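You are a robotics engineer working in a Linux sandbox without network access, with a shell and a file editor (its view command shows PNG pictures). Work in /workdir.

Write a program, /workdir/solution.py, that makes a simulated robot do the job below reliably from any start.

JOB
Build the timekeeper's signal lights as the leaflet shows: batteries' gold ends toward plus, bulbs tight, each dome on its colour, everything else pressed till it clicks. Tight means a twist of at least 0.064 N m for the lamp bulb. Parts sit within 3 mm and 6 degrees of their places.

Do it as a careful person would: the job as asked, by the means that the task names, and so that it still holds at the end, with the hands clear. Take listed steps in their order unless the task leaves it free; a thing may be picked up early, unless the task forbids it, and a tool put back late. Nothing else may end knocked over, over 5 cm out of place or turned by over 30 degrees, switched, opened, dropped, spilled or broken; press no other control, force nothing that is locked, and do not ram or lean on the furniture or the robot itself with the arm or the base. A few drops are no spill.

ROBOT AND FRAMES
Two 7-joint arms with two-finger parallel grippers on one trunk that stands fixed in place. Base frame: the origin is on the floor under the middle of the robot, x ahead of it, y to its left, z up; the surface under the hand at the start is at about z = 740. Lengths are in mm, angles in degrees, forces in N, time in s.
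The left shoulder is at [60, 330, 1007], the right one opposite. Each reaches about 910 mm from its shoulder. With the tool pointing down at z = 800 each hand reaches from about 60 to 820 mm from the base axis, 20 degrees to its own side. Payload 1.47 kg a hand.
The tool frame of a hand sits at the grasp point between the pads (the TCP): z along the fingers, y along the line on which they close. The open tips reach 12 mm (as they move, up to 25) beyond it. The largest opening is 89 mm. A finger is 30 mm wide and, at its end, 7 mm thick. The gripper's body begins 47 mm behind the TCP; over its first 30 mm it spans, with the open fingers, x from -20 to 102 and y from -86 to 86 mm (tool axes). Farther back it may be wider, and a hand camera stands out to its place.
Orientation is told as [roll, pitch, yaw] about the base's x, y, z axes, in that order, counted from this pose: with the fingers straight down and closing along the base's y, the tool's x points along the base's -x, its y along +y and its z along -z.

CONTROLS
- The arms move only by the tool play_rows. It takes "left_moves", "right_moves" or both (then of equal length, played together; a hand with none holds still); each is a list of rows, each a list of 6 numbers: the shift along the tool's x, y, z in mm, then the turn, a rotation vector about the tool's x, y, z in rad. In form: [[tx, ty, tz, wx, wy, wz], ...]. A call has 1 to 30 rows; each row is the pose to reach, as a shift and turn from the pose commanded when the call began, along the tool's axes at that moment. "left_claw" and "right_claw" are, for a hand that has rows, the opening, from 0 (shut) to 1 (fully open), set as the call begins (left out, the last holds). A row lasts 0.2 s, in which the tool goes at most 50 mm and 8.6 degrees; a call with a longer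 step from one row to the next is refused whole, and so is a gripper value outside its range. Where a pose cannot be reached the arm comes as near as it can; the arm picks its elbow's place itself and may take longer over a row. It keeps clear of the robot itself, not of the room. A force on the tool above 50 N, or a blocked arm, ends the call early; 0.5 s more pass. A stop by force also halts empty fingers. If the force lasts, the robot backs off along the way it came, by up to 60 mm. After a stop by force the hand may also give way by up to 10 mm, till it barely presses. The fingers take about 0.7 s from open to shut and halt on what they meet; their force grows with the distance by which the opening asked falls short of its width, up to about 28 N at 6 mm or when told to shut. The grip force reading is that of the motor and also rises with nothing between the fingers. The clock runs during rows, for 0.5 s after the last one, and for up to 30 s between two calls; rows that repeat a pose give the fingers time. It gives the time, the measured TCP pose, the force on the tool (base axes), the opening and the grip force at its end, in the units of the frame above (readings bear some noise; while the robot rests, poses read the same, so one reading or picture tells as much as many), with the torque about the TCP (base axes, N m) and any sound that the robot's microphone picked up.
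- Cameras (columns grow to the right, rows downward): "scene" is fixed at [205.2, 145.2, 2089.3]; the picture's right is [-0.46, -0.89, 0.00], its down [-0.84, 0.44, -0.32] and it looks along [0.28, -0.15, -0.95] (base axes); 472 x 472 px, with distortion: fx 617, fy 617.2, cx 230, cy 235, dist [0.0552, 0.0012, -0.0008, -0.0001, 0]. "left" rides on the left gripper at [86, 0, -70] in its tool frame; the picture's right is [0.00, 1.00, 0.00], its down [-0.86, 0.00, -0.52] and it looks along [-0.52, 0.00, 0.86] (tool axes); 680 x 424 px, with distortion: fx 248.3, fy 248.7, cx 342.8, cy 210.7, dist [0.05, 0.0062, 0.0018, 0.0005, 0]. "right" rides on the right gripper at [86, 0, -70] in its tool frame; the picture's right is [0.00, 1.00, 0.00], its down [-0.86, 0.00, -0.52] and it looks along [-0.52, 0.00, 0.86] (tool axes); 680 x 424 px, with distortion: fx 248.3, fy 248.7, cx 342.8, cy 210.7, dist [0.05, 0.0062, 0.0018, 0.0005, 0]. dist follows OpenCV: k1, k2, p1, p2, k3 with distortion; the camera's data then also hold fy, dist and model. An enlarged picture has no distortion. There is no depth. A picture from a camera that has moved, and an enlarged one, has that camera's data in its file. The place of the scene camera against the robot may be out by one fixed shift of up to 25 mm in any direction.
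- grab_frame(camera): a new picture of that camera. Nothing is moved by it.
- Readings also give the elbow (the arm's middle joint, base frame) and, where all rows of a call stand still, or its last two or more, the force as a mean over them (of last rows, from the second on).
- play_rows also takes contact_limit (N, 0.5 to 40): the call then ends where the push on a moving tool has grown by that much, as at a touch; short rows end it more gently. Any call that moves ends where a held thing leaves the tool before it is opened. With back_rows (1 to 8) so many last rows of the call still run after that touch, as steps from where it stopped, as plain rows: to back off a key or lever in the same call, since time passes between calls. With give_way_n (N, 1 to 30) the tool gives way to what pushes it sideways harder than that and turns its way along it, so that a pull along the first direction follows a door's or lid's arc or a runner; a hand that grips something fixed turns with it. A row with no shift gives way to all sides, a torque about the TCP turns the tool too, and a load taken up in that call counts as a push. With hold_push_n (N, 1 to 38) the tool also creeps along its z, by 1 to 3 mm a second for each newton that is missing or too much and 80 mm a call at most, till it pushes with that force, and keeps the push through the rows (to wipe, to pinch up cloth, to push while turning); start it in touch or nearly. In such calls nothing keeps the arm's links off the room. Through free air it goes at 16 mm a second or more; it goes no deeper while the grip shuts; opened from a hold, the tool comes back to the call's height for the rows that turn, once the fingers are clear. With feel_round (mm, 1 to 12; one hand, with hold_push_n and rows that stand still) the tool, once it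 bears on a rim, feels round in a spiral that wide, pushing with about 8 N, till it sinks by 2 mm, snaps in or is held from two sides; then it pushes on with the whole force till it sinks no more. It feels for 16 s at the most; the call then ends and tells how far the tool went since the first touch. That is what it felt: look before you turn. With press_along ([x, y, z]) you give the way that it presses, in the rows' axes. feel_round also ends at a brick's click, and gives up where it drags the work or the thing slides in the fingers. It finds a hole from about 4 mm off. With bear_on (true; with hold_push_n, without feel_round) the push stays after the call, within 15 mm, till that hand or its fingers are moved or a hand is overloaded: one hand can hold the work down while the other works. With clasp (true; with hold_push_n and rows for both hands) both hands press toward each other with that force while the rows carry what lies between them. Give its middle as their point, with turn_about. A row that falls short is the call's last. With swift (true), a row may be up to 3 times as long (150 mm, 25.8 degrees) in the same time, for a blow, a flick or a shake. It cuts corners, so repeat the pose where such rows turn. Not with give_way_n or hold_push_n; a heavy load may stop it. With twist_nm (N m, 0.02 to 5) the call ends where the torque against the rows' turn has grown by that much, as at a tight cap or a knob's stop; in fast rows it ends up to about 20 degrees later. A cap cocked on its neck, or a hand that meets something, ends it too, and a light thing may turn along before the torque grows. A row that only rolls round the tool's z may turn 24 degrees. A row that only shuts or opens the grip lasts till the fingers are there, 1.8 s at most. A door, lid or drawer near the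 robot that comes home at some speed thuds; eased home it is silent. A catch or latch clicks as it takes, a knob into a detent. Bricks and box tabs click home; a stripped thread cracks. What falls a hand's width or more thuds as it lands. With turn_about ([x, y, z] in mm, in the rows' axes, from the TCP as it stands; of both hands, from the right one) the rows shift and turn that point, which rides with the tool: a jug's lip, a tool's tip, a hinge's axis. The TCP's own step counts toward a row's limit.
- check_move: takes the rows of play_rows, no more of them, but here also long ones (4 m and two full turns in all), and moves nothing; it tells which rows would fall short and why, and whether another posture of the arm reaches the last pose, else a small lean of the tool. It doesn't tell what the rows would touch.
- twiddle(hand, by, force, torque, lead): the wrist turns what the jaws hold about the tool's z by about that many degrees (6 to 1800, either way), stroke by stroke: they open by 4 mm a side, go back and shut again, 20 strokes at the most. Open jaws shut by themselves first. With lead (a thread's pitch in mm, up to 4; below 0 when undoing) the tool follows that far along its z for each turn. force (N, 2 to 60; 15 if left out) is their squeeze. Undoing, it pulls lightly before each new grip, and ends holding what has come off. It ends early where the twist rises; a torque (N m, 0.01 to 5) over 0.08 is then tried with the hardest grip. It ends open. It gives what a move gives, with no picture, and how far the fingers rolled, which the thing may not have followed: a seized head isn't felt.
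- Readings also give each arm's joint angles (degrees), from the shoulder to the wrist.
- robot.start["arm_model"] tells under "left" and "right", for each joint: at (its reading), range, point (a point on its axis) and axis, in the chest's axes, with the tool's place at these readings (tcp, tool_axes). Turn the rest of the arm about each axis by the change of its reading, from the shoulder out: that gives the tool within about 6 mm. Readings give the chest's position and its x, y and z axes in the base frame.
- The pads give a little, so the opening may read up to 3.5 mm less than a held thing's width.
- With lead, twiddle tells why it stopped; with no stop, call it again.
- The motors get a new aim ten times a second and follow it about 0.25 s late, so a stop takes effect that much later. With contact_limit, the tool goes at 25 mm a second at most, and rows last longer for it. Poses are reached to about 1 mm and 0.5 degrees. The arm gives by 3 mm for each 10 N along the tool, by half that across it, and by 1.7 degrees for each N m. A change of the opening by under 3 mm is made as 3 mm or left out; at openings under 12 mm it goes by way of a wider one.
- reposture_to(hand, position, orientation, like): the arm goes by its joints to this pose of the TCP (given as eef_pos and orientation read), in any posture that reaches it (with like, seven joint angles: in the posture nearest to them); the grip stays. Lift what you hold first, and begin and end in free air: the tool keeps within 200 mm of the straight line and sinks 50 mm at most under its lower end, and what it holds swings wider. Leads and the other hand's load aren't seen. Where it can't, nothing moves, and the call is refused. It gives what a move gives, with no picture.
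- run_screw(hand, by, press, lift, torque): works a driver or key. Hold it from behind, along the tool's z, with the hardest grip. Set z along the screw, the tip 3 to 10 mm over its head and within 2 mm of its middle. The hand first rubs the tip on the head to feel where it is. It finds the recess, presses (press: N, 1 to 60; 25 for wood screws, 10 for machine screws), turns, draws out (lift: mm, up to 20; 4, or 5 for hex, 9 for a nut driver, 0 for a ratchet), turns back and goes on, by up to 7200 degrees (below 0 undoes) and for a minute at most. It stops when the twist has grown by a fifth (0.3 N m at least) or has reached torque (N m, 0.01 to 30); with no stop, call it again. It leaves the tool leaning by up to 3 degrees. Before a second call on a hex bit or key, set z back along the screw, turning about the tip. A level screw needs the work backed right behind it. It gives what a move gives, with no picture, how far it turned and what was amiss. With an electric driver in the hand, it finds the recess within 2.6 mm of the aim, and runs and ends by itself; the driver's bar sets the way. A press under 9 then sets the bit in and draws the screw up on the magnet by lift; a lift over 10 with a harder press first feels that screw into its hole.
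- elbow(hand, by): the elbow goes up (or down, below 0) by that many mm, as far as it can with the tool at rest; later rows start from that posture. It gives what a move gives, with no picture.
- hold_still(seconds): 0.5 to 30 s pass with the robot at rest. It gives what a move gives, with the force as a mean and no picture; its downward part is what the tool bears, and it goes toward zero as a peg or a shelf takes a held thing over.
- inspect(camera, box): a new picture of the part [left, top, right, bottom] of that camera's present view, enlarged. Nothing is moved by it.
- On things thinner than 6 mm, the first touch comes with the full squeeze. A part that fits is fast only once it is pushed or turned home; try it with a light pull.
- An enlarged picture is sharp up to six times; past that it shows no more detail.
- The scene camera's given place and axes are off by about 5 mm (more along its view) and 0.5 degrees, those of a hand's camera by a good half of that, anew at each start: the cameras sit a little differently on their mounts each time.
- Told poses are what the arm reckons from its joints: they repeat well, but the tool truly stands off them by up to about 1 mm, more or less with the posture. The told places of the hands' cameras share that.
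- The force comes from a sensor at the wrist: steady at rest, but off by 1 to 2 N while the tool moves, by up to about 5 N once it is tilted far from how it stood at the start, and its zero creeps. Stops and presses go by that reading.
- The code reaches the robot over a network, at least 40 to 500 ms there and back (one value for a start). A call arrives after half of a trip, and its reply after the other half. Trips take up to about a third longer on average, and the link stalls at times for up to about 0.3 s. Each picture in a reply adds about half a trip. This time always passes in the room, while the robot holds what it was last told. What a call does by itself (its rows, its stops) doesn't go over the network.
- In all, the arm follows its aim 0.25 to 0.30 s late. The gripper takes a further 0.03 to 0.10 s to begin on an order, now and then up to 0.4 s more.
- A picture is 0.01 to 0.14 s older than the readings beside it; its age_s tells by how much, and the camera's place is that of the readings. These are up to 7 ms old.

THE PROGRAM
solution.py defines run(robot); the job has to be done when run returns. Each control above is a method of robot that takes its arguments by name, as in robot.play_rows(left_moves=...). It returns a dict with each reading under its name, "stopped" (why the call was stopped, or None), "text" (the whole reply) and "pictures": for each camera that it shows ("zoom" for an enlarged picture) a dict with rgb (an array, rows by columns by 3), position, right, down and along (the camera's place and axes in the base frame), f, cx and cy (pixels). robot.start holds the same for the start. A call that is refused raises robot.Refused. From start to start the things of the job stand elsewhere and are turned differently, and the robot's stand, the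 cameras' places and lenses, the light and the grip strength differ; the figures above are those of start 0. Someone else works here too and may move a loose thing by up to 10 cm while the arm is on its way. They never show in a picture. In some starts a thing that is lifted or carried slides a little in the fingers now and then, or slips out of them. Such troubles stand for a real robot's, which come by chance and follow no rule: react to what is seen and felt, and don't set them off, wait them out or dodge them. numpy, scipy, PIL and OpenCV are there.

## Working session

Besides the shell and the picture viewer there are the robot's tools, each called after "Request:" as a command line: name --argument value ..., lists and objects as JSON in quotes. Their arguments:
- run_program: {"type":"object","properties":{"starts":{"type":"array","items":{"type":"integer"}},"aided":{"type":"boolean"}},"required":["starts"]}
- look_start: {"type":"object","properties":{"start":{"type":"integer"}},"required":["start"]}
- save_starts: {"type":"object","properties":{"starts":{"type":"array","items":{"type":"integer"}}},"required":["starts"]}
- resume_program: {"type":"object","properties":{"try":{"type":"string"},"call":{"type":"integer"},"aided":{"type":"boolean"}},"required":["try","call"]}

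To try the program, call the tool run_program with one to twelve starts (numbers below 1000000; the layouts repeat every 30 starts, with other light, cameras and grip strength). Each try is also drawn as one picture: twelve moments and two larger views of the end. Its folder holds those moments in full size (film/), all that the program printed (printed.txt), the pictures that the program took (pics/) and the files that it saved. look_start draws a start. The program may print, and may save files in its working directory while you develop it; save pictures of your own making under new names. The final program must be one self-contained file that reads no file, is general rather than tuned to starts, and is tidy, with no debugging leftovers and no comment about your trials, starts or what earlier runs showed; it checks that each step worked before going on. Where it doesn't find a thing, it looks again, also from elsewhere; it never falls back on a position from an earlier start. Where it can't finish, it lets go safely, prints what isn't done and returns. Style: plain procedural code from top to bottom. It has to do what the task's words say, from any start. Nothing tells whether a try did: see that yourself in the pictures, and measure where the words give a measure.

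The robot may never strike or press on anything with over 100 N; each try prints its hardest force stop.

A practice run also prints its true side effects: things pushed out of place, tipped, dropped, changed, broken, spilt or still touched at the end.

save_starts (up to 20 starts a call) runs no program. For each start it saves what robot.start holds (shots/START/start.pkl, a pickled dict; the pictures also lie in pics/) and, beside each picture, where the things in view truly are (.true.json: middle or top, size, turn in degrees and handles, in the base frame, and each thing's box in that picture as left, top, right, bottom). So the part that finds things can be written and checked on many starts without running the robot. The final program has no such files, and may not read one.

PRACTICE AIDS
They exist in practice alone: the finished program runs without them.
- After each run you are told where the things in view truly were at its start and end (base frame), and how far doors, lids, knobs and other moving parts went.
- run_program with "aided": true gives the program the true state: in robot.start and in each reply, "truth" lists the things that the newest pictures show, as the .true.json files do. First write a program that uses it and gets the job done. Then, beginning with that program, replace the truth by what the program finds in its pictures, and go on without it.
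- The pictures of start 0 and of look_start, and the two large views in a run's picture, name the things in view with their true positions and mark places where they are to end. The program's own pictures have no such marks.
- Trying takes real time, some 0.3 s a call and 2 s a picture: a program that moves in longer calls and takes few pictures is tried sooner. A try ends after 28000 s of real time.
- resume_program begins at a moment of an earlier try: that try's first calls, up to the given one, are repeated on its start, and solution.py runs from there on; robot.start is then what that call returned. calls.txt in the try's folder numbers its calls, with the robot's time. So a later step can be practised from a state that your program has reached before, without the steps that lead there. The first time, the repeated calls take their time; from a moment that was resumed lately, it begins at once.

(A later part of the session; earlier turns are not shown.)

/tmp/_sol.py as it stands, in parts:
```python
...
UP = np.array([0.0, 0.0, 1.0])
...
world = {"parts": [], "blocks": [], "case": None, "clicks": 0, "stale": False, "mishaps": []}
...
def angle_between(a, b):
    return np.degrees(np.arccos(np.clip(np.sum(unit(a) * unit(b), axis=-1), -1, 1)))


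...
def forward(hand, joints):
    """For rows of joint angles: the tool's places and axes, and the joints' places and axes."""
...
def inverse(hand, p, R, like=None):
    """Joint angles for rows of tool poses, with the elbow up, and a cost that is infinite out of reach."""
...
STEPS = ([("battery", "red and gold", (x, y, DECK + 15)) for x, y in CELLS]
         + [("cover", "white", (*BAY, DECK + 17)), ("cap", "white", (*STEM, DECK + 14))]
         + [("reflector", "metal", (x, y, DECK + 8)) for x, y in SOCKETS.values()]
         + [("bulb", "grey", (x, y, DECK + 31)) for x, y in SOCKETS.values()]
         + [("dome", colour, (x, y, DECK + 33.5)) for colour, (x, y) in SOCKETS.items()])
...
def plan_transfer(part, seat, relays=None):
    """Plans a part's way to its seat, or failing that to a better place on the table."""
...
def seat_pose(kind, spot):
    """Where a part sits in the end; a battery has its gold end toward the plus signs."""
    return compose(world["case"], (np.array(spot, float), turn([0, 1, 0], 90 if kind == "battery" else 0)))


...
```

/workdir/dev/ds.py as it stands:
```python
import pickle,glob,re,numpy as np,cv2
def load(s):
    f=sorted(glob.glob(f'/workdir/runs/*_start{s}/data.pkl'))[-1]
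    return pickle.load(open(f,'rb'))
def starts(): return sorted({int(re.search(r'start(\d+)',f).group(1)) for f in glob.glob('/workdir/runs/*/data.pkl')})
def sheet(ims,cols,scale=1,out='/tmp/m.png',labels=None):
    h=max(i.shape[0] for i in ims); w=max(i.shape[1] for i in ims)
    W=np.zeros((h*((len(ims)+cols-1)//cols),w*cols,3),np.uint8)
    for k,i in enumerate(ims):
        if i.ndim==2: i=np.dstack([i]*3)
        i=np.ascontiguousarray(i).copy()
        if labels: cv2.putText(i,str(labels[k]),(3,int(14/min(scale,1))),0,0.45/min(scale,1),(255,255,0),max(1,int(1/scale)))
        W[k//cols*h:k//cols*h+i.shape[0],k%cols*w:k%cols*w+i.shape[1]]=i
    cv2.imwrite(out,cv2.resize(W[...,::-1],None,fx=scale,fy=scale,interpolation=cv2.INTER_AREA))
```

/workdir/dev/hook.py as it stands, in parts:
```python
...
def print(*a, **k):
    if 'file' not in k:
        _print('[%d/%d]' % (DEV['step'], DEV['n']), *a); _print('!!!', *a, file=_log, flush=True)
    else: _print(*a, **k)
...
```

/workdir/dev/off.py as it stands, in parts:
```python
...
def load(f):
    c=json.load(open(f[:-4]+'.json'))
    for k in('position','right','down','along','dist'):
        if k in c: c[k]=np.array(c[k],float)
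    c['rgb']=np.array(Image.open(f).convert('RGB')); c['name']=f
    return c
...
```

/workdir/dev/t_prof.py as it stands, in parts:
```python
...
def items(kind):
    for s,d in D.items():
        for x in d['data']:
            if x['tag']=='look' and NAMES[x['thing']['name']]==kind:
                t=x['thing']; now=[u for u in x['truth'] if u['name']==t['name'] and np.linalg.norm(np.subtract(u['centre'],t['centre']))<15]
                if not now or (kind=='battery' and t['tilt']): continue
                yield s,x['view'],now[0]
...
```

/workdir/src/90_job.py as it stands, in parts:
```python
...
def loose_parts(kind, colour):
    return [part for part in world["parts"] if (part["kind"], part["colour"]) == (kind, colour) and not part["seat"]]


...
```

```bash
cd /workdir; cat > /tmp/h.py <<'E'
import glob,re,collections
out=collections.defaultdict(list)
for f in sorted(glob.glob('runs/01[4-9]_start*/log.txt')+glob.glob('runs/02*_start*/log.txt')):
    kind=None; L=open(f).read().split('\n')
    seq=[]
    for i,l in enumerate(L):
        if l.startswith('STEP'): kind=l.split()[2]
        m=re.match(r'\s+height over (.*)',l)
        if m: seq.append(float(m.group(1)))
        elif seq and ('let_go' in l or 'line_up' in l or l.startswith('!!!')):
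            out[kind].append((seq, 'ok' if 'let_go' in l else 'RETRY', f.split('/')[1])); seq=[]
for k,v in out.items():
    ok=sorted(s[-1] for s,o,_ in v if o=='ok')
    print(k,len(ok),'final',ok[:3],ok[len(ok)//2],ok[-8:])
    print('   felt',[(s,o,f) for s,o,f in v if o!='ok' or s[0]>s[-1]+1.5][:30])
E
python3 /tmp/h.py; grep -n -B32 -A3 '!!! Setback: the bulb sits' runs/021_start24/log.txt | cut -c1-200
```

```text
battery 48 final [0.3, 0.4, 0.7] 8.2 [8.9, 8.9, 9.0, 9.1, 9.1, 9.2, 9.2, 9.4]
   felt [([10.3, 1.4], 'ok', '016_start0'), ([10.2, 1.4], 'ok', '018_start0'), ([9.7, 0.3], 'ok', '018_start2'), ([10.0, 0.7], 'ok', '018_start6'), ([9.9, 0.9], 'ok', '018_start7'), ([10.1, 0.7], 'ok', '020_start10'), ([9.5, 1.3], 'ok', '020_start11'), ([9.6, 1.4], 'ok', '020_start12'), ([9.8, 0.8], 'ok', '020_start14'), ([9.8, 0.9], 'ok', '021_start15'), ([9.7, 0.4], 'ok', '021_start17'), ([10.1, 1.1], 'ok', '021_start19'), ([9.8, 0.7], 'ok', '021_start20'), ([10.1, 1.3], 'ok', '021_start23')]
cover 25 final [-1.9, -0.7, -0.6] 0.1 [0.3, 0.3, 0.3, 0.3, 0.3, 0.5, 0.6, 0.7]
   felt []
cap 22 final [-2.3, -2.2, -2.0] -1.1 [-1.0, -1.0, -0.9, -0.9, -0.7, -0.7, -0.5, 0.0]
   felt [([7.1, -1.1], 'ok', '016_start0'), ([7.6, -1.1], 'ok', '016_start3'), ([7.9, -1.3], 'ok', '018_start0'), ([8.0, -2.2], 'ok', '018_start1'), ([8.0, -2.3], 'ok', '018_start2'), ([15.7, 14.5, 14.5], 'RETRY', '018_start6'), ([15.4, 14.8, 14.8], 'RETRY', '018_start6'), ([15.7, 15.5, 15.5], 'RETRY', '018_start6'), ([15.7, 15.0, 15.0], 'RETRY', '018_start6'), ([15.1, 14.5, 14.5], 'RETRY', '018_start6'), ([16.1, 15.3, 15.3], 'RETRY', '018_start6'), ([15.6, 14.8, 14.8], 'RETRY', '018_start6'), ([16.1, 15.0, 15.0], 'RETRY', '018_start6'), ([12.6, 12.4, 12.4], 'RETRY', '018_start6'), ([11.9, 11.6, 11.6], 'RETRY', '018_start6'),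 ([13.1, 13.2, 13.2], 'RETRY', '018_start6'), ([12.6, 12.6, 12.6], 'RETRY', '018_start6'), ([15.4, 14.5, 14.5], 'RETRY', '018_start6'), ([15.2, 14.3, 14.3], 'RETRY', '018_start6'), ([12.9, 13.2, 13.2], 'RETRY', '018_start6'), ([13.4, 13.1, 13.1], 'RETRY', '018_start6'), ([9.1, -0.5], 'ok', '018_start8'), ([7.3, -1.0], 'ok', '020_start11'), ([7.5, -1.3], 'ok', '020_start12'), ([9.7, 0.0], 'ok', '020_start14'), ([7.2, -0.7], 'ok', '021_start15'), ([7.5, -1.0], 'ok', '021_start16'), ([8.0, -2.0], 'ok', '021_start18'), ([6.9, -1.4], 'ok', '021_start19'), ([7.0, -1.9], 'ok', '021_start20')]
reflector 66 final [-4.2, -4.0, -3.5] -0.9 [0.2, 0.3, 0.4, 0.6, 0.8, 0.9, 1.3, 2.7]
   felt [([17.5, -3.5], 'ok', '018_start4'), ([17.0, -4.0], 'ok', '018_start8'), ([15.6, -4.2], 'ok', '021_start19'), ([17.3, -2.0], 'ok', '021_start20')]
bulb 69 final [2.9, 3.1, 3.6] 4.8 [6.4, 6.5, 6.5, 6.5, 6.7, 7.9, 8.1, 8.5]
   felt [([10.8, 5.9], 'ok', '018_start0'), ([11.5, 6.7], 'ok', '018_start1'), ([14.2, 6.5], 'ok', '018_start5'), ([9.4, 4.8], 'ok', '018_start5'), ([9.4, 6.0], 'ok', '018_start8'), ([9.0, 4.4], 'ok', '020_start11'), ([9.5, 3.8], 'ok', '020_start4'), ([9.1, 4.3], 'ok', '020_start4'), ([9.6, 3.1], 'ok', '020_start9'), ([9.0, 4.6], 'ok', '021_start20'), ([9.4, 4.8], 'ok', '021_start20'), ([9.4, 4.3], 'ok', '021_start22'), ([14.5, 9.4, 9.4], 'RETRY', '021_start22'), ([13.8, 9.1, 9.1], 'RETRY', '021_start22')]
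dome 57 final [-0.2, -0.1, 0.3] 1.5 [2.1, 2.2, 2.2, 2.4, 2.4, 2.6, 2.6, 2.6]
   felt [([3.7, -0.1], 'ok', '021_start16'), ([7.7, 2.6], 'ok', '021_start21'), ([4.5, 1.6], 'ok', '021_start22'), ([5.5, 2.6], 'ok', '021_start23'), ([4.0, 1.5], 'ok', '021_start23'), ([4.2, 1.5], 'ok', '021_start24')]
416-    case ok=True d[-0.5 -0.3] dyaw 0.24 [-0.5 -0.9]
417-    fit shows_in_seat reflector d[ 0.1 -1.1 -1.3] rot 0.7 edge 0.67 seen 1.00 est-true [ 0.3 -1.   0.7] tilt 0
418-STEP 7 bulb grey call 240 real 574
419-  #241 480s go_to_view/travel repo r [ 694.5 -196.6  856.9] F[ 0.4 -0.1 -0.3] op 55.5   J23,38,-8,84,-16,54,86
420-    fit fit_loose bulb d[-1.  -1.7  0. ] rot 0.3 edge 0.93 seen 1.00 est-true [ 0.3  0.3 -0.4] tilt 76
421-    fit fit_loose bulb d[-0. -0.  0.] rot 0.0 edge 0.93 seen 1.00 est-true [ 0.3  0.3 -0.4] tilt 76
422-  PLAN bulb [ 722.3 -248.7  751.6] cost 54 right to_seat True lean 16/60 [607.3  14.1 809. ]
423-  #243 484s take/set_opening play r [ 694.2 -196.2  857. ] F[ 0.3  0.  -0.3] op 48.3   J24,38,-8,84,-16,54,86
424-  #244 486s take/travel repo r [ 697.  -240.6  859.4] F[ 0.4 -0.3 -0.4] op 48.3   J17,33,-7,93,-12,44,59
425-  #245 487s take/travel repo r [ 710.5 -238.4  821.9] F[ 0.5  0.  -0.1] op 48.3   J16,38,-7,90,-12,41,59
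426-    fit fit_loose bulb d[-0.3 -0.2  0.1] rot 0.2 edge 0.81 seen 1.00 est-true [ 0.   0.2 -0.3] tilt 76
427-    fit take bulb d[-0.3 -0.2 -0. ] rot 0.5 edge 0.77 seen 1.00 est-true [-0.3  0.  -0.3] tilt 76
428-  #247 489s bring/take play r [ 709.7 -238.8  811.8] F[ 0.4  0.  -0.3] op 42.3   J16,39,-7,90,-12,40,60
429-  #248 492s bring/take play r [ 709.5 -238.6  771.7] F[ 0.4  0.  -0.2] op 42.3 {'contact_limit': 6}  J17,43,-7,90,-12,36,61
430-  #249 494s bring/take play r [ 709.4 -238.6  771.9] F[0.7 0.1 0.3] op 27.9   J17,43,-7,90,-12,36,61
431-  #250 496s bring/take play r [ 709.6 -238.6  821.5] F[ 0.4  0.  -0.5] op 27.9   J17,38,-7,90,-11,41,60
432-  #251 497s set_in_seat/travel repo r [ 693.5 -240.3  899.5] F[ 0.5  0.1 -0.3] op 27.9   J17,29,-7,91,-11,49,58
433-  #251+ reposture_to REFUSED it found no way there; nothing moved {'hand': 'right', 'position': [599.4554225261869, 27.730114880314026, 906.5064667126873], 'orientation': [-0.1337712115034306, -59
434-  #252 500s set_in_seat/travel repo r [ 668.6 -111.6  878.6] F[ 0.4  0.1 -0.7] op 27.9   J39,44,-13,72,-25,70,-3
435-  #253 502s set_in_seat/travel repo r [599.  28. 907.] F[ 0.5  0.3 -0.3] op 27.9   J60,60,-18,52,-40,92,-64
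436-    case ok=True d[-0.7  0.4] dyaw -0.44 [-1.1 -0.5]
437-    fit fit_in_hand bulb d[-0.1  0.2  0.2] rot 0.1 edge 0.52 seen 1.00 est-true [ 0.1  0.2 -0.5] tilt 0
438-    fit fit_in_hand bulb d[-1.6 -0.8 -1.2] rot 0.1 edge 0.42 seen 1.00 est-true [-0.5 -0.7 -2.3] tilt 0
439-    fit fit_in_hand bulb d[ 0.  -0.2 -0. ] rot 0.1 edge 0.18 seen 1.00 est-true [ 0.5 -1.3 -8.2] tilt 0
440-    fit fit_in_hand bulb d[0.7 0.2 0.5] rot 0.1 edge 0.14 seen 1.00 est-true [  1.5  -2.2 -14. ] tilt 0
441-    fit fit_in_hand bulb d[ 1.3 -0.4  0.6] rot 0.1 edge 0.31 seen 1.00 est-true [-1.  1.  2.] tilt 0
442-    fit fit_in_hand bulb d[ 0.6 -0.2 -0. ] rot 0.4 edge 0.50 seen 1.00 est-true [-0.5  0.5 -0.9] tilt 0
443-    fit fit_in_hand bulb d[-1.2  0.4 -0.3] rot 0.6 edge 0.61 seen 1.00 est-true [0.4 0.2 0.7] tilt 0
444-    fit fit_in_hand bulb d[ 0.1 -0.4  0.3] rot 0.4 edge 0.49 seen 1.00 est-true [-0.4 -0.1 -0.7] tilt 0
445-    fit fit_in_hand bulb d[-0.8  0.4 -1.8] rot 1.1 edge 0.77 seen 1.00 est-true [-0.4  1.5  1.1] tilt 0
446-    fit fit_in_hand bulb d[-1.  -0.2 -0.9] rot 0.1 edge 0.29 seen 1.00 est-true [ 0.1 -0.7 -5. ] tilt 0
447-    fit fit_in_hand bulb d[-1.4 -0.6 -0.7] rot 0.4 edge 0.30 seen 1.00 est-true [ 0.  -1.3 -4.7] tilt 0
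448:!!! Setback: the bulb sits too badly in the fingers
449-  #256 504s <module>/recover play r [599.2  27.8 916.8] F[ 0.4  0.4 -0.3] op 27.9   J60,59,-18,52,-40,92,-65
450-  #257 506s put_aside/travel repo r [593.   24.  949.4] F[ 0.4  0.3 -0.4] op 27.6   J61,55,-18,54,-40,94,-66
451-  #258 508s put_aside/travel repo r [404.1  65.4 949.6] F[ 0.5 -0.2 -0.5] op 27.6   J48,14,0,100,0,69,3
```

```bash
cd /workdir; grep -n -B12 -A14 '!!! Setback: a pose' runs/021_start15/log.txt | cut -c1-200;  grep -n -B12 -A8 '!!! Setback: a pose' runs/021_start21/log.txt | cut -c1-200
```

```text
797-    fit fit_loose dome d[ 1.3 -0.5 -0.1] rot 0.2 edge 0.92 seen 1.00 est-true [ 0.1  0.5 -0.4] tilt 90
798-    fit fit_loose dome d[-0.   0.  -0.1] rot 0.0 edge 0.92 seen 1.00 est-true [ 0.1  0.6 -0.4] tilt 90
799-  PLAN dome [414.1  58.6 766.6] cost 74 right to_seat True lean 30/60 [ 606.4 -149.6  811.5]
800-  #466 1013s take/set_opening play r [362.5  29.7 872.4] F[ 0.5 -0.2 -0.3] op 73.5   J47,-1,3,141,-17,22,36
801-  #467 1017s take/travel repo r [420.8  52.9 859.5] F[-0.3 -0.7 -0.2] op 73.5   J26,23,10,106,28,60,-120
802-  #468 1018s take/travel repo r [421.3  52.6 831.6] F[ 0.1 -0.5  0. ] op 73.5   J26,26,11,107,29,57,-122
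803-    fit fit_loose dome d[ 0.1  0.1 -0.1] rot 0.2 edge 0.92 seen 1.00 est-true [ 0.2  0.7 -0.5] tilt 90
804-    fit take dome d[ 0.2  0.  -0. ] rot 0.0 edge 0.95 seen 1.00 est-true [ 0.4  0.7 -0.5] tilt 90
805-  #470 1020s bring/take play r [421.4  52.8 822.1] F[ 0.6 -0.4  0.3] op 67.5   J26,27,11,107,29,56,-122
806-  #471 1023s bring/take play r [421.6  53.4 782.2] F[ 0.4 -0.4  0. ] op 67.5 {'contact_limit': 6}  J26,32,11,108,29,52,-124
807-  #472 1024s bring/take play r [421.7  53.4 782.4] F[ 0.3 -0.4  0.2] op 54.0   J26,32,11,108,29,52,-124
808-  #473 1026s bring/take play r [420.8  52.8 832.1] F[ 0.  -0.2 -0.6] op 54.0   J25,26,12,107,28,57,-121
809:!!! Setback: a pose is out of reach
810-  #474 1029s <module>/recover play r [421.   52.7 900. ] F[ 0.2 -0.1 -0.5] op 54.0   J24,20,12,105,27,65,-117
811-  #475 1031s put_aside/travel repo r [326.  -27.  859.7] F[ 0.7 -0.6 -0.8] op 54.0   J29,1,6,136,37,54,-125
812-  #476 1032s put_aside/travel repo r [326.6 -26.1 822.7] F[-0.2 -0.1 -0.7] op 54.0   J29,6,6,137,39,48,-128
813-  #477 1037s recover/put_aside play r [326.2 -26.1 782.6] F[ 0.1 -0.7  0.3] op 54.0 {'contact_limit': 4} ['stopped in row 20 (right hand): the force on the tool changed by as much as was asked; th
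814-  #478 1038s put_aside/let_go play r [326.2 -26.1 782.6] F[-0.2 -0.6 -0.1] op 68.1   J29,12,7,137,43,43,-133
815-  #479 1040s put_aside/let_go play r [326.2 -26.5 828.3] F[ 0.4 -0.3 -0.1] op 68.1   J28,5,7,137,39,49,-128
816-  #480 1042s go_to_view/travel repo r [326.3 -26.7 859.5] F[ 0.3 -0.3 -0.3] op 68.1   J28,1,7,136,37,53,-125
817-  #481 1043s go_to_view/travel repo r [370.7 -49.8 872.7] F[0.1 0.2 0.1] op 68.1   J27,3,6,128,19,57,-128
818-    fit fit_loose dome d[-1.9 -1.5 -0.1] rot 0.6 edge 0.96 seen 1.00 est-true [ 1.1  0.5 -0.3] tilt 90
819-    fit fit_loose dome d[-0.   0.  -0.1] rot 0.0 edge 0.96 seen 1.00 est-true [ 1.1  0.5 -0.3] tilt 90
820-  PLAN dome [318.1 -21.5 766.7] cost 43 right to_seat True lean 30/60 [ 606.4 -149.6  811.5]
821-  #483 1046s take/set_opening play r [370.9 -48.8 872.7] F[ 0.1 -0.2 -0.1] op 74.1   J27,4,6,128,19,57,-128
822-  #484 1050s take/travel repo r [321.2 -25.2 859.9] F[ 0.1 -0.4 -0.3] op 74.1   J29,0,6,137,37,53,55
823-  #485 1052s take/travel repo r [321.6 -24.6 825.1] F[ 0.3 -0.5 -0.1] op 74.1   J29,5,6,138,40,48,51
312-  #188 345s take/set_opening play r [ 229.6 -620.1 1029.8] F[ 0.1  0.  -0.1] op 60.8   J-60,-27,0,132,0,75,0
313-  #189 347s park/travel repo l [ 635.   394.2 1010.3] F[0.4 0.3 0.1] op 54.8   J-11,15,3,92,5,66,-27
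314-  #190 349s park/travel repo l [ 229.4  618.5 1028.7] F[ 0.3 -0.2  0.3] op 54.8   J-60,-28,0,133,0,74,0
315-  #191 351s park/travel play l [ 230.1  620.  1030.3] F[0.4 0.  0.2] op 54.8   J-60,-27,0,132,0,75,0
316-  #192 353s take/travel repo r [ 591.3 -257.4  860.2] F[-0.3 -0.4  0.2] op 60.8   J5,12,2,125,2,27,-7
317-  #193 354s take/travel repo r [ 591.5 -257.2  823. ] F[ 0.   0.3 -0.1] op 60.8   J5,16,2,127,2,21,-7
318-    fit fit_loose reflector d[ 0.3 -0.1 -0.3] rot 0.0 edge 0.99 seen 1.00 est-true [ 0.  -0.3 -0.3] tilt 0
319-    fit take reflector d[ 0.2 -0.1  0.1] rot 0.0 edge 1.00 seen 1.00 est-true [ 0.2 -0.4 -0.2] tilt 0
320-  #195 356s bring/take play r [ 591.6 -258.   812.8] F[-0.2  0.   0.1] op 54.8   J5,18,2,127,2,19,-7
321-  #196 358s bring/take play r [ 591.4 -257.6  772.4] F[-0.2  0.   0.1] op 54.8 {'contact_limit': 6}  J5,23,2,127,2,13,-7
322-  #197 361s bring/take play r [ 591.4 -257.7  772.5] F[-0.3  0.   0.1] op 40.8   J5,23,2,127,2,13,-7
323-  #198 362s bring/take play r [ 591.8 -257.7  822.6] F[ 0.   0.  -0.2] op 40.8   J5,16,2,127,2,21,-7
324:!!! Setback: a pose is out of reach
325-  #199 365s <module>/recover play r [ 591.4 -257.8  900.4] F[-0.4  0.2  0.2] op 40.8   J5,7,2,124,1,33,-6
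326-  #200 367s put_aside/travel repo r [ 542.5 -181.6  859.9] F[-0.2 -0.1 -0.3] op 40.8   J11,7,5,132,-3,25,5
327-  #201 368s put_aside/travel repo r [ 543.  -181.7  812.5] F[-0.4  0.4 -0.5] op 40.8   J17,13,0,134,-2,17,4
328-  #202 372s recover/put_aside play r [ 543.4 -182.   772.6] F[-0.3  0.2  0.5] op 40.8 {'contact_limit': 4} ['stopped in row 20 (right hand): the force on the tool changed by as much as was asked; 
329-  #203 374s put_aside/let_go play r [ 543.4 -182.   772.6] F[-0.3  0.   0.2] op 54.8   J17,19,0,134,-2,11,4
330-  #204 376s put_aside/let_go play r [ 542.9 -182.   817.7] F[-0.1  0.1 -0.3] op 54.8   J17,12,0,134,-2,18,4
331-  #205 379s go_to_view/travel repo r [ 543.  -182.1  859.8] F[0.2 0.3 0.2] op 54.8   J16,7,0,133,-1,24,3
332-  #206 381s go_to_view/travel repo r [ 491.9 -179.8  859.6] F[-0.4 -0.1  0.3] op 54.8   J20,-1,-1,144,-19,19,36
```

```bash
cd /workdir; python3 dev/vv.py 021 2 24:255 22:316 && echo ok; cat dev/vv.py
```

```text
ok
exec(open('/workdir/dev/off0.py').read())
def loadv(run,n):
    d=pickle.load(open('/workdir/runs/%s/v%04d.pkl'%(run,n),'rb')); v=d['view']
    v['rgb']=cv2.imdecode(v['png'],1); return d
def label(im,t):
    im=np.ascontiguousarray(im); cv2.putText(im,t,(3,14),0,0.5,(255,255,0),1); return im
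def montage(ims,cols,path='/tmp/m.png',w=None):
    if w: ims=[cv2.resize(i,(w,int(w*ims[0].shape[0]/ims[0].shape[1])),interpolation=cv2.INTER_AREA) for i in ims]
    ims=list(ims)
    while len(ims)%cols: ims.append(ims[0]*0)
    cv2.imwrite(path,np.vstack([np.hstack(ims[i:i+cols]) for i in range(0,len(ims),cols)])[...,::-1])
if __name__=='__main__':
    ims=[]
    for a in sys.argv[3:]:
        r,n=a.split(':'); 
        if '_' not in r: r=sys.argv[1]+'_start'+r
        d=loadv(r,int(n)); ims.append(label(cv2.resize(d['view']['rgb'],(453,283),interpolation=cv2.INTER_AREA),a+' '+d['who']+'/'+d['by']))
    montage(ims,int(sys.argv[2]))
```

View /tmp/m.png

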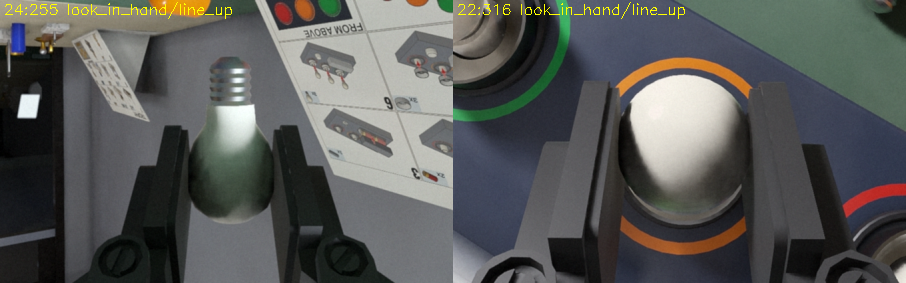

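```bash
cd /workdir; cat dev/off0.py; cat > /tmp/t.py <<'E'
exec(open('/workdir/dev/vv.py').read().split("if __name__")[0])
for run,step,n in (('021_start15',12,469),('021_start21',5,194)):
    st=pickle.load(open('runs/%s/state%d.pkl'%(run,step),'rb'))
    for k in ('world','held','aim','arm','mount','reading'): globals()[k].update(st[k])
    import glob
    f=[x for x in sorted(glob.glob('runs/%s/v*.pkl'%run)) if int(x[-8:-4])<=n][-1]
    d=pickle.load(open(f,'rb')); world['parts']=d['parts']; world['case']=d['case']
    kind,col,spot=STEPS[step]
    part=min(loose_parts(kind,col),key=lambda p:np.linalg.norm(p['pose'][0]-d['part']['pose'][0]))
    plan=plan_transfer(part,seat_pose(kind,spot),0)
    p,R=plan['give']; print(run,plan['cost'],plan['hand'],p)
    for h in (0,20,40,60,77,90,115,140):
        j,c=inverse(plan['hand'],(p+UP*h)[None],R[None]); at,ax,_,_=forward(plan['hand'],j)
        print(h,j[0].round(),c,np.linalg.norm(at[0]-p-UP*h).round(2),angle_between(ax[0][:,2],R[:,2]).round(2))
E
python3 /tmp/t.py
```

```text
import glob,pickle,time,sys
sys.path.insert(0,'/workdir/dev')
for _f in sorted(glob.glob('/workdir/src/[1-9]*.py')): pass
_src=''.join(open(f).read() for f in sorted(glob.glob('/workdir/src/[1-9]*.py')))
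open('/tmp/_sol.py','w').write(_src)
exec(compile(_src,'/tmp/_sol.py','exec'))
from ds import *
np.set_printoptions(precision=2,suppress=True,linewidth=190)
NAMES={'thick battery':'battery','battery cover':'cover','button cap':'cap','lamp reflector':'reflector','lamp bulb':'bulb','green dome':'dome','amber dome':'dome','red dome':'dome'}
def true_pose(t):
    k=NAMES[t['name']]; c=np.array(t['centre'],float); y=t['yaw']
    if k=='battery': R=turn(UP,y)@turn([0,1,0],90-t['tilt'])
    elif k in('bulb','dome') and t['tilt']>0: R=turn(UP,y)@turn([0,1,0],-t['tilt'])
    else: R=turn(UP,y)
    return c,R
def true_case(T):
    c=[t for t in T if t['name']=='signal case'][0]
    return (np.array(c['centre'][:2]+[0.]),turn(UP,c['yaw']))
def calibrated(s):
    d=load(s); case,m=pickle.load(open('/workdir/dev/cal.pkl','rb'))[s]
    for x in d['data']: x['view']=corrected(x['view'],m[x['view']['hand']])
    world['case']=case; mount.update(m)
    return d
COL={'thick battery':'red and gold','battery cover':'white','button cap':'white','lamp reflector':'grey','lamp bulb':'grey','green dome':'green','amber dome':'amber','red dome':'red'}
def draw(v,pose,pieces,colour,reach=1.5,up=1,crop=None,base=None):
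    im=cv2.resize(v['rgb'] if base is None else base,None,fx=up,fy=up,interpolation=cv2.INTER_LINEAR).copy()
    pts,n,e,w,sc=find_edges(v,pose,pieces,colour,reach)
    U=lambda p:tuple(int(x) for x in np.round((p+.5)*up-.5))
    for p,q,k in zip(project(v,place(pose,pts)),e,w):
        cv2.circle(im,U(q),1,(255,255,0) if k>.5 else(255,0,255),-1); cv2.circle(im,U(p),0,(0,0,255),-1)
    if crop:
        c=np.array(U(project(v,pose[0]))); h=crop*up//2; im=np.pad(im,((h,h),(h,h),(0,0)))
        c=np.clip(c,0,[im.shape[1]-2*h,im.shape[0]-2*h]); im=im[c[1]:c[1]+2*h,c[0]:c[0]+2*h]
    return im
021_start15 73.68149477263805 right [ 617.31 -160.71  820.48]
0 [ -4.  80.  16.  28.  29. 114.  52.] [12.08] 0.03 0.0
20 [ -5.  77.  16.  29.  30. 114.  53.] [10.91] 0.03 0.0
40 [ -5.  75.  16.  30.  30. 116.  54.] [10.86] 0.03 0.0
60 [ -5.  75.  16.  28.  31. 117.  56.] [11.85] 0.03 0.0
77 [ -5.  75.  19.  26.  30. 120.  58.] [inf] 7.34 1.17
90 [ -5.  76.  23.  26.  27. 121.  59.] [inf] 22.05 3.64
115 [ -6.  76.  31.  26.  22. 123.  63.] [inf] 36.66 6.75
140 [ -2.  83.  44.  26.  14. 135.  71.] [inf] 130.94 27.61
021_start21 40.57742987181831 right [697.35 119.05 810.87]
0 [36. 70. -0. 38. -1. 57.  4.] [4.11] 0.0 0.0
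20 [36. 69. -0. 37. -1. 60.  4.] [4.96] 0.0 0.0
40 [36. 68. -0. 34. -1. 63.  4.] [6.55] 0.0 0.0
60 [36. 69. -0. 29. -1. 67.  4.] [9.76] 0.0 0.0
77 [36. 68. -0. 27. -1. 69.  4.] [inf] 2.99 0.05
90 [36. 65. -0. 31. -1. 68.  4.] [inf] 5.27 0.02
115 [36. 64. -0. 29. -1. 72.  4.] [inf] 10.24 0.02
140 [36. 69. -1. 26. -0. 81.  4.] [inf] 95.09 10.79
```

```bash
cd /workdir; ls runs | sed 's/_start.*//' | sort -u | tr '\n' ' '; grep -il reflector runs/00*/printed.txt | head; grep -h -i -E "refl" runs/00[3-9]*/printed.txt runs/013*/printed.txt | cut -c1-220 | head -40
```

```text
003 004 005 006 007 008 009 010 011 012 013 014 015 016 017 018 019 020 021 runs/003_start0/printed.txt
runs/004_start0/printed.txt
runs/007_start0/printed.txt
runs/008_start0/printed.txt
runs/009_start0/printed.txt
[{'name': 'signal case', 'centre': [583.0, -53.0, 769.0], 'size': [260.0, 156.0, 58.0], 'yaw': -91.0, 'tilt': 0, 'foot_top_z': [740.0, 798.0]}, {'name': 'lamp reflector', 'centre': [682.0, -356.0, 748.0], 'size': [41.0, 
{'stopped': None, 'text': 'right hand would fall short: row 1 (row 1: joint 7 at its end (1 is at the shoulder); short by 154.0 mm and 0.0 degrees; another posture of the arm reaches the last pose)', 'right hand would fa
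   TRUTH lamp reflector [619.0, 28.0, 786.0] 133.0 0 case [583.0, -53.0, 769.0] -91.0
   TRUTH lamp reflector [618.0, 29.0, 786.0] 127.0 0 case [583.0, -53.0, 769.0] -91.0
   TRUTH lamp reflector [744.0, -224.0, 748.0] 76.0 0 case [583.0, -53.0, 769.0] -91.0
   TRUTH lamp reflector [617.0, -54.0, 786.0] 76.0 0 case [583.0, -53.0, 769.0] -91.0
   TRUTH lamp reflector [617.0, -136.0, 786.0] 140.0 0 case [583.0, -53.0, 769.0] -91.0
   TRUTH lamp reflector [616.0, -135.0, 786.0] 76.0 0 case [583.0, -53.0, 769.0] -91.0
   TRUTH lamp reflector [615.0, -136.0, 786.0] 132.0 0 case [583.0, -53.0, 769.0] -91.0
```

```bash
cd /workdir; ls start0/pics; ls pics | head; python3 - <<'E'
import json
for t in json.load(open('/workdir/shots/0/pics/000_scene.true.json')) if True else []:
    print(t if isinstance(t,str) else {k:v for k,v in t.items() if k!='box'})
E
```

```text
000_left.json
000_left.png
000_right.json
000_right.png
000_scene.json
000_scene.png
time_s
things
```

```bash
cd /workdir; cat runs/007_start0/printed.txt | cut -c1-260 | head -70; echo ......; grep -n -i -B3 -A25 "refl" runs/007_start0/solution.py | tail -70
```

```text
ik [-15. -32.  -6. 141.  -3.  71. -19.] 0.0
repo [ 350 -450 1000] right -> [350.0, -450.2, 1000.1] [0.1, 0.0, 180.0] F [0.1, 0.0, 0.3] [0.0, 0.0, 0.0] op 88.7 0.0 q [-15. -32.  -6. 141.  -3.  71. -19.] None [] t 3.2 2.7
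go [ 444.1  131.1 1022.2] left -> [444.1, 131.1, 1022.2] [-0.1, 0.0, -0.1] F [0.0, -0.1, 0.0] [0.02, 0.0, -0.01] op 88.7 0.1 q [  48.   -9.  -19.  117.   -3.   72. -150.] None [] t 4.0 0.6
ik [ 36.  10.   6. 111.  -1.  59. 100.] 0.0
repo [440. -11. 930.] left -> [439.7, -10.6, 929.9] [0.0, 0.0, -123.2] F [-0.2, -0.2, 0.3] [0.02, -0.02, 0.0] op 88.7 0.0 q [ 41.  10.   1. 112.  -0.  59.  99.] None [] t 9.7 4.6
go [440. -11. 830.] left -> [439.6, -11.2, 829.3] [0.0, 0.0, -123.2] F [-0.3, -0.4, 0.1] [0.04, -0.04, 0.0] op 88.7 0.1 q [ 36.  18.   6. 118.  -3.  44. 101.] None [] t 11.1 1.5
go [440. -11. 830.] left -> [439.6, -10.7, 829.6] [0.0, 0.0, -123.0] F [-0.2, -0.1, 0.1] [0.02, -0.01, 0.01] op 46.2 0.0 q [ 36.  18.   6. 118.  -3.  44. 101.] None [] t 12.4 1.0
go [440. -11. 770.] left -> [439.9, -11.3, 769.7] [0.0, 0.0, -123.0] F [0.2, -0.2, -0.2] [0.02, 0.04, 0.01] op 46.2 0.1 q [ 37.  25.   5. 119.  -4.  36. 102.] None [] t 13.8 1.1
go [440. -11. 770.] left -> [439.9, -11.2, 769.9] [0.0, 0.0, -123.0] F [0.0, -0.1, 0.2] [0.06, 0.03, 0.01] op 25.2 27.9 q [ 37.  25.   5. 119.  -4.  36. 102.] None [] t 15.6 2.0
go [440. -11. 870.] left -> [440.1, -10.6, 869.8] [0.0, 0.0, -123.0] F [-0.2, -0.5, -0.6] [0.07, -0.02, -0.01] op 25.2 28.0 q [ 36.  14.   6. 116.  -2.  50. 100.] None [] t 16.8 1.6
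go [440. -11. 930.] left -> [439.7, -10.3, 929.4] [-0.1, 0.0, -123.0] F [-0.3, -0.5, -0.7] [0.07, -0.05, 0.0] op 25.2 27.6 q [ 36.  10.   6. 112.  -1.  59. 100.] None [] t 18.0 1.2
ik [ 25.  21.   9.  96.  -4.  63. -55.] 0.0
repo [540.6  23.9 930. ] left -> [540.4, 24.0, 930.1] [0.0, -0.1, 89.7] F [-0.1, -0.2, -0.8] [0.03, -0.02, -0.01] op 25.2 27.6 q [ 23.  21.  11.  96.  -5.  63. -55.] None [] t 21.9 3.9
go [540.6  23.9 835. ] left -> [540.5, 24.3, 834.7] [0.0, -0.1, 89.8] F [0.2, -0.2, -0.5] [0.03, 0.03, -0.01] op 25.2 27.7 q [ 23.  28.  11. 103.  -7.  50. -53.] None [] t 23.3 1.9
go [540.6  23.9 807. ] left -> [540.2, 25.2, 818.3] [0.0, -0.2, 89.9] F [0.0, 1.4, -1.9] [0.06, -0.06, 0.0] op 25.2 27.8 q [ 25.  29.   8. 103.  -6.  48. -54.] stopped in row 8 (left hand): the force on the tool changed by as much as was asked; the commanded p
push 8 left -> [540.4, 25.0, 811.8] [0.0, -0.3, 89.8] F [-3.4, 4.1, 3.4] [0.18, 0.05, -0.02] op 25.2 28.0 q [ 25.  30.   8. 103.  -6.  47. -54.] None [] t 27.8 2.9
push 16 left -> [540.5, 25.0, 809.9] [0.0, 0.0, 89.7] F [-9.4, 8.0, 14.4] [0.15, 0.1, -0.03] op 25.2 28.0 q [ 25.  30.   8. 104.  -6.  47. -54.] None ['heard: snap'] t 30.1 3.3
push 24 left -> [540.5, 24.9, 809.9] [0.0, 0.0, 89.6] F [-13.5, 10.8, 23.4] [0.22, 0.21, -0.07] op 25.2 27.8 q [ 25.  30.   9. 103.  -6.  47. -54.] None [] t 32.3 3.1
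push 34 left -> [540.6, 22.9, 804.6] [0.1, 0.0, 89.4] F [-17.5, 13.4, 34.8] [-0.26, 0.54, -0.08] op 25.2 27.9 q [ 25.  31.   9. 103.  -6.  47. -54.] None [] t 34.5 3.5
go [540.6  22.9 804.6] left -> [540.3, 23.1, 804.7] [0.1, 0.0, 89.3] F [-0.1, -0.5, 0.3] [0.08, -0.02, 0.01] op 38.4 0.1 q [ 25.  31.   9. 103.  -6.  46. -54.] None [] t 37.2 3.4
go [540.7  22.9 884.6] left -> [540.9, 23.5, 864.8] [0.0, 0.1, 89.8] F [-0.3, -0.6, -0.2] [0.1, -0.05, 0.0] op 38.4 0.0 q [ 24.  25.  10. 101.  -5.  54. -54.] None [] t 38.4 0.8
   TRUTH thick battery [540.0, 25.0, 793.0] -91.0 0 case [583.0, -53.0, 769.0] -91.0
go [540.7  22.9 930. ] left -> [540.5, 23.6, 910.5] [0.0, 0.1, 89.8] F [-0.2, -0.3, -0.1] [0.04, -0.02, 0.0] op 38.4 0.2 q [ 24.  22.  10.  98.  -4.  60. -55.] None [] t 40.6 0.8
ik [ 33. -17.   3. 141.   1.  56. -76.] 0.0
repo [358. 111. 930.] left -> [357.7, 111.2, 930.3] [-0.3, -0.1, 69.1] F [-0.1, -0.5, 0.1] [0.07, -0.01, -0.01] op 38.4 0.0 q [ 32. -17.   4. 141.   1.  56. -76.] None [] t 42.3 1.3
go [358. 111. 830.] left -> [357.8, 111.5, 829.9] [-0.1, -0.1, 69.1] F [0.1, -0.5, 0.4] [0.06, 0.01, 0.0] op 38.4 0.0 q [ 32.  -5.   5. 148.   0.  37. -75.] None [] t 43.7 1.0
go [358. 111. 830.] left -> [357.8, 111.5, 829.9] [-0.1, -0.1, 69.1] F [0.3, -0.7, 0.1] [0.09, 0.05, 0.0] op 46.2 0.1 q [ 32.  -5.   5. 148.   0.  37. -75.] None [] t 44.8 1.1
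go [358. 111. 770.] left -> [357.8, 111.0, 769.5] [-0.1, -0.1, 69.1] F [-0.4, -0.4, 0.0] [0.06, -0.06, 0.0] op 46.2 0.1 q [ 32.   5.   5. 150.  -1.  25. -74.] None [] t 46.2 1.0
go [358. 111. 770.] left -> [357.8, 111.0, 769.6] [-0.1, -0.1, 69.1] F [-0.3, -0.4, 0.0] [0.05, -0.06, 0.0] op 25.5 27.6 q [ 32.   5.   5. 150.  -1.  25. -74.] None [] t 48.0 1.8
go [358. 111. 870.] left -> [357.3, 111.1, 869.6] [0.0, -0.1, 69.1] F [0.1, 0.1, -1.2] [-0.01, 0.03, 0.0] op 25.5 28.0 q [ 31. -11.   5. 146.   1.  45. -75.] None [] t 49.2 1.4
go [358. 111. 930.] left -> [357.7, 110.9, 930.1] [0.0, -0.1, 69.1] F [0.0, -0.1, -0.9] [0.02, 0.0, 0.0] op 25.5 27.6 q [ 31. -17.   5. 140.   2.  56. -76.] None [] t 50.4 1.2
ik [ 30.  27.   9.  87.  -5.  66. -51.] 0.0
repo [540.2 -30.7 930. ] left -> [540.7, -30.7, 929.9] [-0.2, 0.2, 89.4] F [-0.5, -0.3, -0.4] [0.04, -0.07, 0.0] op 25.5 28.3 q [ 30.  27.   9.  87.  -4.  66. -51.] None [] t 52.4 2.3
go [540.2 -30.7 835. ] left -> [540.3, -30.5, 834.7] [0.0, 0.0, 89.4] F [-0.3, -0.4, -0.5] [0.05, -0.04, -0.01] op 25.5 27.8 q [ 30.  33.   9.  94.  -6.  53. -50.] None [] t 53.9 1.6
go [540.2 -30.7 807. ] left -> [540.1, -29.9, 818.0] [0.0, 0.0, 89.4] F [-0.6, -0.3, -0.1] [0.1, -0.03, 0.01] op 25.5 28.0 q [ 30.  35.   9.  94.  -6.  51. -50.] stopped in row 8 (left hand): the force on the tool changed by as much as was asked; the commanded
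push 8 left -> [539.7, -30.0, 816.8] [0.1, 0.0, 89.4] F [-5.8, 3.7, 7.2] [0.14, 0.06, 0.01] op 25.5 27.7 q [ 30.  35.   9.  94.  -6.  51. -50.] None [] t 58.4 3.3
push 16 left -> [540.0, -30.0, 809.4] [0.0, 0.0, 89.4] F [-9.9, 8.5, 16.0] [0.11, 0.13, -0.06] op 25.2 27.4 q [ 30.  36.   9.  95.  -6.  50. -50.] None ['heard: snap'] t 60.6 3.2
push 24 left -> [540.0, -30.1, 809.4] [0.0, 0.0, 89.4] F [-13.2, 10.9, 22.6] [0.21, 0.21, -0.05] op 25.2 27.6 q [ 30.  36.   9.  94.  -7.  50. -50.] None [] t 62.9 3.3
push 34 left -> [540.0, -31.7, 804.8] [0.2, 0.1, 89.3] F [-16.9, 13.1, 33.6] [-0.35, 0.49, -0.3] op 25.2 28.4 q [ 30.  36.   9.  94.  -7.  50. -50.] None [] t 65.1 3.8
go [540.  -31.7 804.8] left -> [539.7, -31.5, 804.8] [0.1, 0.0, 89.2] F [-0.2, -0.5, 0.0] [0.07, -0.03, -0.01] op 38.4 0.0 q [ 30.  36.   9.  94.  -7.  50. -50.] None [] t 67.4 2.5
go [540.3 -31.6 884.8] left -> [539.9, -30.2, 863.5] [0.1, 0.0, 89.7] F [-0.6, -0.6, -0.3] [0.09, -0.08, 0.01] op 38.4 0.0 q [ 29.  31.  10.  92.  -6.  57. -50.] None [] t 69.2 1.3
   TRUTH thick battery [540.0, -30.0, 793.0] -91.0 0 case [583.0, -53.0, 769.0] -91.0
go [540.3 -31.6 930. ] left -> [540.1, -30.7, 909.5] [0.1, 0.0, 89.7] F [-0.3, -0.3, -0.2] [0.05, -0.04, 0.0] op 38.4 0.0 q [ 29.  28.  10.  89.  -5.  64. -50.] None [] t 72.2 1.3
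ik [  6.  47.   3.  55.  -2.  78. -43.] 0.0
repo [731. 246. 930.] left -> [731.4, 247.3, 929.9] [0.0, -0.1, 129.1] F [-0.3, -0.1, 0.2] [0.02, -0.05, -0.01] op 38.4 0.1 q [  6.  47.   3.  55.  -2.  79. -43.] None [] t 73.9 1.3
go [731.  246.  833.7] left -> [731.2, 245.9, 833.6] [0.0, -0.1, 129.0] F [-0.1, -0.3, 0.1] [0.04, -0.01, -0.01] op 38.4 0.0 q [  5.  50.   3.  65.  -3.  65. -43.] None [] t 75.3 1.1
go [731.  246.  833.7] left -> [731.3, 245.8, 833.8] [0.0, -0.1, 129.0] F [-0.2, -0.3, 0.2] [0.04, -0.02, -0.01] op 61.2 0.0 q [  5.  50.   3.  65.  -3.  65. -43.] None [] t 76.3 1.1
go [731.  246.  773.7] left -> [731.3, 245.8, 773.7] [0.0, -0.2, 129.0] F [-0.1, -0.3, 0.1] [0.04, -0.02, -0.02] op 61.2 0.0 q [  5.  54.   3.  67.  -3.  58. -42.] None [] t 77.8 1.0
go [731.  246.  773.7] left -> [731.2, 245.9, 773.6] [0.0, -0.1, 129.0] F [-0.1, -0.3, -0.1] [0.03, -0.03, -0.01] op 41.1 27.8 q [  5.  54.   3.  67.  -3.  58. -42.] None [] t 79.6 2.0
go [731.  246.  873.7] left -> [731.0, 246.0, 872.5] [0.0, -0.1, 128.9] F [-0.5, -0.4, 0.1] [0.06, -0.08, 0.0] op 41.1 27.7 q [  5.  48.   4.  62.  -3.  70. -43.] None [] t 81.6 2.4
go [731. 246. 930.] left -> [730.4, 245.9, 927.1] [0.1, -0.3, 128.9] F [-0.7, -0.8, -0.7] [0.12, -0.1, 0.0] op 41.1 27.0 q [  5.  47.   4.  55.  -3.  78. -43.] None [] t 82.8 1.3
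ik [ 27.  24.   9.  92.  -4.  65. -53.] 0.0
repo [540.4  -3.4 930. ] left -> [541.3, -2.9, 930.6] [-0.2, -0.1, 89.6] F [-0.1, -0.4, -0.1] [0.06, -0.02, 0.0] op 41.1 27.6 q [ 26.  24.  10.  92.  -5.  65. -53.] None [] t 85.2 2.9
go [540.4  -3.4 851.7] left -> [540.3, -3.4, 851.7] [-0.2, -0.1, 89.6] F [-0.3, -0.3, 0.1] [0.04, -0.04, 0.01] op 41.1 27.6 q [ 26.  29.  10.  98.  -6.  54. -52.] None [] t 87.2 2.3
go [540.4  -3.4 808.7] left -> [539.9, -2.7, 813.1] [-0.2, -0.2, 89.6] F [-0.5, -0.2, 0.4] [0.09, 0.03, 0.0] op 41.1 27.7 q [ 27.  32.  10.  99.  -7.  49. -51.] stopped in row 15 (left hand): the force on the tool changed by as much as was asked; the commanded
push 8 left -> [540.1, -2.9, 812.9] [0.0, -0.2, 89.6] F [-3.5, 1.8, 7.5] [0.14, 0.17, 0.01] op 41.1 27.9 q [ 27.  32.  10.  99.  -7.  49. -51.] None [] t 93.3 3.4
push 16 left -> [540.4, -3.0, 812.8] [0.0, -0.2, 89.6] F [-7.0, 4.6, 15.9] [0.21, 0.28, 0.0] op 41.1 28.1 q [ 27.  33.  10.  99.  -7.  49. -51.] None [] t 95.5 3.8
push 24 left -> [540.4, -3.1, 812.7] [0.0, -0.1, 89.5] F [-10.2, 6.8, 22.8] [0.28, 0.38, -0.02] op 41.1 27.6 q [ 26.  33.  10.  99.  -7.  49. -51.] None [] t 97.7 4.2
push 34 left -> [539.6, -3.5, 809.3] [-0.1, -0.1, 89.4] F [-17.1, 11.6, 32.3] [0.29, 0.42, -0.13] op 40.8 27.7 q [ 26.  33.  10.  99.  -7.  49. -51.] None ['heard: snap'] t 100.0 4.4
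go [539.6  -3.5 809.3] left -> [539.6, -3.4, 809.4] [-0.1, -0.1, 89.3] F [-0.2, -0.5, 0.2] [0.08, -0.02, 0.0] op 52.7 0.0 q [ 26.  33.  10.  99.  -7.  48. -51.] None [] t 102.2 3.0
go [539.5  -3.6 889.3] left -> [539.9, -2.7, 869.9] [0.1, -0.1, 89.8] F [-0.2, -0.2, 0.1] [0.03, -0.03, 0.01] op 52.7 0.1 q [ 26.  28.  11.  97.  -6.  56. -52.] None [] t 103.3 0.9
   TRUTH battery cover [540.0, -2.0, 795.0] -91.0 0 case [583.0, -53.0, 769.0] -91.0
go [539.5  -3.6 930. ] left -> [540.9, -3.0, 911.0] [0.0, -0.1, 89.8] F [-0.7, -0.6, -0.1] [0.1, -0.1, -0.01] op 52.7 0.0 q [ 26.  25.  11.  93.  -5.  62. -52.] None [] t 105.4 0.8
ik [  8.  -9.   3. 133.   1.  56.  11.] 0.0
repo [461. 251. 930.] left -> [461.0, 250.9, 930.5] [0.0, 0.2, 180.0] F [-0.3, -0.4, -0.2] [0.05, -0.05, 0.0] op 52.7 0.1 q [  8.  -9.   3. 133.   0.  56.  11.] None [] t 107.5 1.8
go [461.  251.  828.5] left -> [461.0, 250.9, 828.3] [0.1, 0.1, 179.9] F [-0.3, -0.3, 0.0] [0.05, -0.05, 0.0] op 52.7 0.0 q [  8.   2.   3. 141.  -0.  38.  11.] None [] t 108.9 1.2
go [461.  251.  828.5] left -> [461.0, 251.0, 828.6] [0.1, 0.1, 179.9] F [-0.4, -0.4, -0.1] [0.06, -0.06, 0.0] op 52.7 0.1 q [  8.   2.   3. 141.  -0.  38.  11.] None [] t 109.8 0.9
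go [461.  251.  768.5] left -> [460.7, 251.1, 768.9] [0.1, 0.1, 179.9] F [-0.1, -0.1, 0.3] [0.01, -0.02, -0.01] op 52.7 0.0 q [  8.  11.   3. 142.  -1.  27.  12.] None [] t 111.2 1.2
go [461.  251.  768.5] left -> [460.7, 251.1, 769.1] [0.1, 0.1, 179.9] F [-0.2, -0.1, 0.1] [0.0, -0.04, -0.01] op 32.0 28.1 q [  8.  11.   3. 142.  -1.  27.  12.] None [] t 113.0 2.1
go [461.  251.  868.5] left -> [460.6, 250.9, 868.1] [0.1, 0.1, 179.9] F [-0.6, -0.7, 0.0] [0.09, -0.09, -0.01] op 32.0 27.9 q [  8.  -3.   3. 138.   0.  45.  11.] None [] t 114.2 1.7
......
172-    visit(h,p+[0,0,30],R); zoom(h,p-[0,0,10],45)
173-    go(h,p-[0,0,3],R,step=3,contact_limit=4)
174-    for f in(8,16,24,34): push(h,f)
175:    let(h,41); tell('lamp reflector',p)
176-    zoom(h,incase(0,0,790),100)
```

```bash
cd /workdir; grep -B8 "TRUTH lamp reflector" runs/007_start0/printed.txt runs/008_start0/printed.txt runs/009_start0/printed.txt -h | grep -E "push|TRUTH" | cut -c1-250; grep -c snap runs/021_start*/log.txt;  awk '/^STEP/{k=$3} /snap/{print k}' runs/02*_start*/log.txt | sort | uniq -c
```

```text
push 8 left -> [618.8, 28.3, 807.9] [0.1, -0.1, 89.9] F [-3.0, 2.6, 8.1] [0.09, 0.26, -0.02] op 40.8 27.8 q [ 22.  42.   8.  83.  -7.  55. -58.] None [] t 156.0 4.3
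push 16 left -> [619.0, 28.2, 807.3] [-0.2, -0.2, 89.7] F [-6.0, 3.1, 14.8] [0.17, 0.21, -0.08] op 40.5 27.7 q [ 22.  42.   8.  83.  -7.  55. -58.] None [] t 158.2 5.0
push 24 left -> [618.9, 27.9, 806.9] [0.0, 0.0, 89.5] F [-0.2, -0.6, 0.9] [0.12, 0.05, -0.01] op 40.5 27.2 q [ 22.  42.   8.  83.  -7.  55. -58.] stopped in row 5 (left hand): the force on the tool passed its limit at 50 N (the readings are from afte
push 34 left -> [619.4, 25.6, 806.8] [0.0, 0.1, 89.5] F [-14.7, 6.6, 33.8] [0.38, 1.29, -0.04] op 39.4 26.0 q [ 22.  43.   8.  82.  -7.  55. -58.] None ['stops so far: 1, the hardest at 50 N'] t 162.0 5.8
   TRUTH lamp reflector [619.0, 28.0, 786.0] 133.0 0 case [583.0, -53.0, 769.0] -91.0
push 8 left -> [618.8, 27.9, 811.2] [-0.1, 0.0, 89.6] F [-2.0, 0.6, 6.9] [0.1, 0.1, -0.01] op 40.8 27.4 [] t 149.2 2.4
push 16 left -> [618.6, 27.9, 811.1] [-0.6, 0.1, 89.5] F [-2.7, 1.3, 14.4] [0.12, 0.07, -0.04] op 40.8 28.1 [] t 150.7 2.7
push 24 left -> [618.3, 27.6, 806.9] [-0.6, 0.3, 89.5] F [-1.2, 0.5, 19.1] [0.1, 0.17, -0.08] op 40.5 27.7 [] t 152.1 2.9
push 32 left -> [618.5, 27.8, 806.7] [-0.1, 0.4, 89.6] F [0.2, 0.8, 28.3] [0.2, 0.62, -0.1] op 40.5 27.3 [] t 153.5 3.1
   TRUTH lamp reflector [618.0, 29.0, 786.0] 127.0 0 case [583.0, -53.0, 769.0] -91.0
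push 25 right -> [617.7, -137.5, 821.8] [0.0, 0.1, -180.0] F [-1.9, -1.5, 6.3] [-0.04, 0.14, 0.04] op 0.0 22.1 ['the right tool went since the first touch: [0.2, 0.1, 0.0]'] t 198.2 30.2
   TRUTH lamp reflector [744.0, -224.0, 748.0] 76.0 0 case [583.0, -53.0, 769.0] -91.0
   TRUTH lamp reflector [617.0, -54.0, 786.0] 76.0 0 case [583.0, -53.0, 769.0] -91.0
push 16 right -> [616.5, -135.1, 809.1] [0.2, 0.2, -179.6] F [0.0, -0.5, 0.3] [0.03, 0.04, 0.0] op 40.1 26.7 ['the right tool went since the first touch: [-0.9, 2.8, -21.6]', 'stopped in row 2 (right hand): it sank and bears again, or is held from tw
   TRUTH lamp reflector [617.0, -136.0, 786.0] 140.0 0 case [583.0, -53.0, 769.0] -91.0
runs/021_start15/log.txt:7
runs/021_start16/log.txt:7
runs/021_start17/log.txt:7
runs/021_start18/log.txt:7
runs/021_start19/log.txt:7
runs/021_start20/log.txt:7
runs/021_start21/log.txt:7
runs/021_start22/log.txt:7
runs/021_start23/log.txt:7
runs/021_start24/log.txt:7
     28 battery
     13 cap
     16 cover
     36 dome
```

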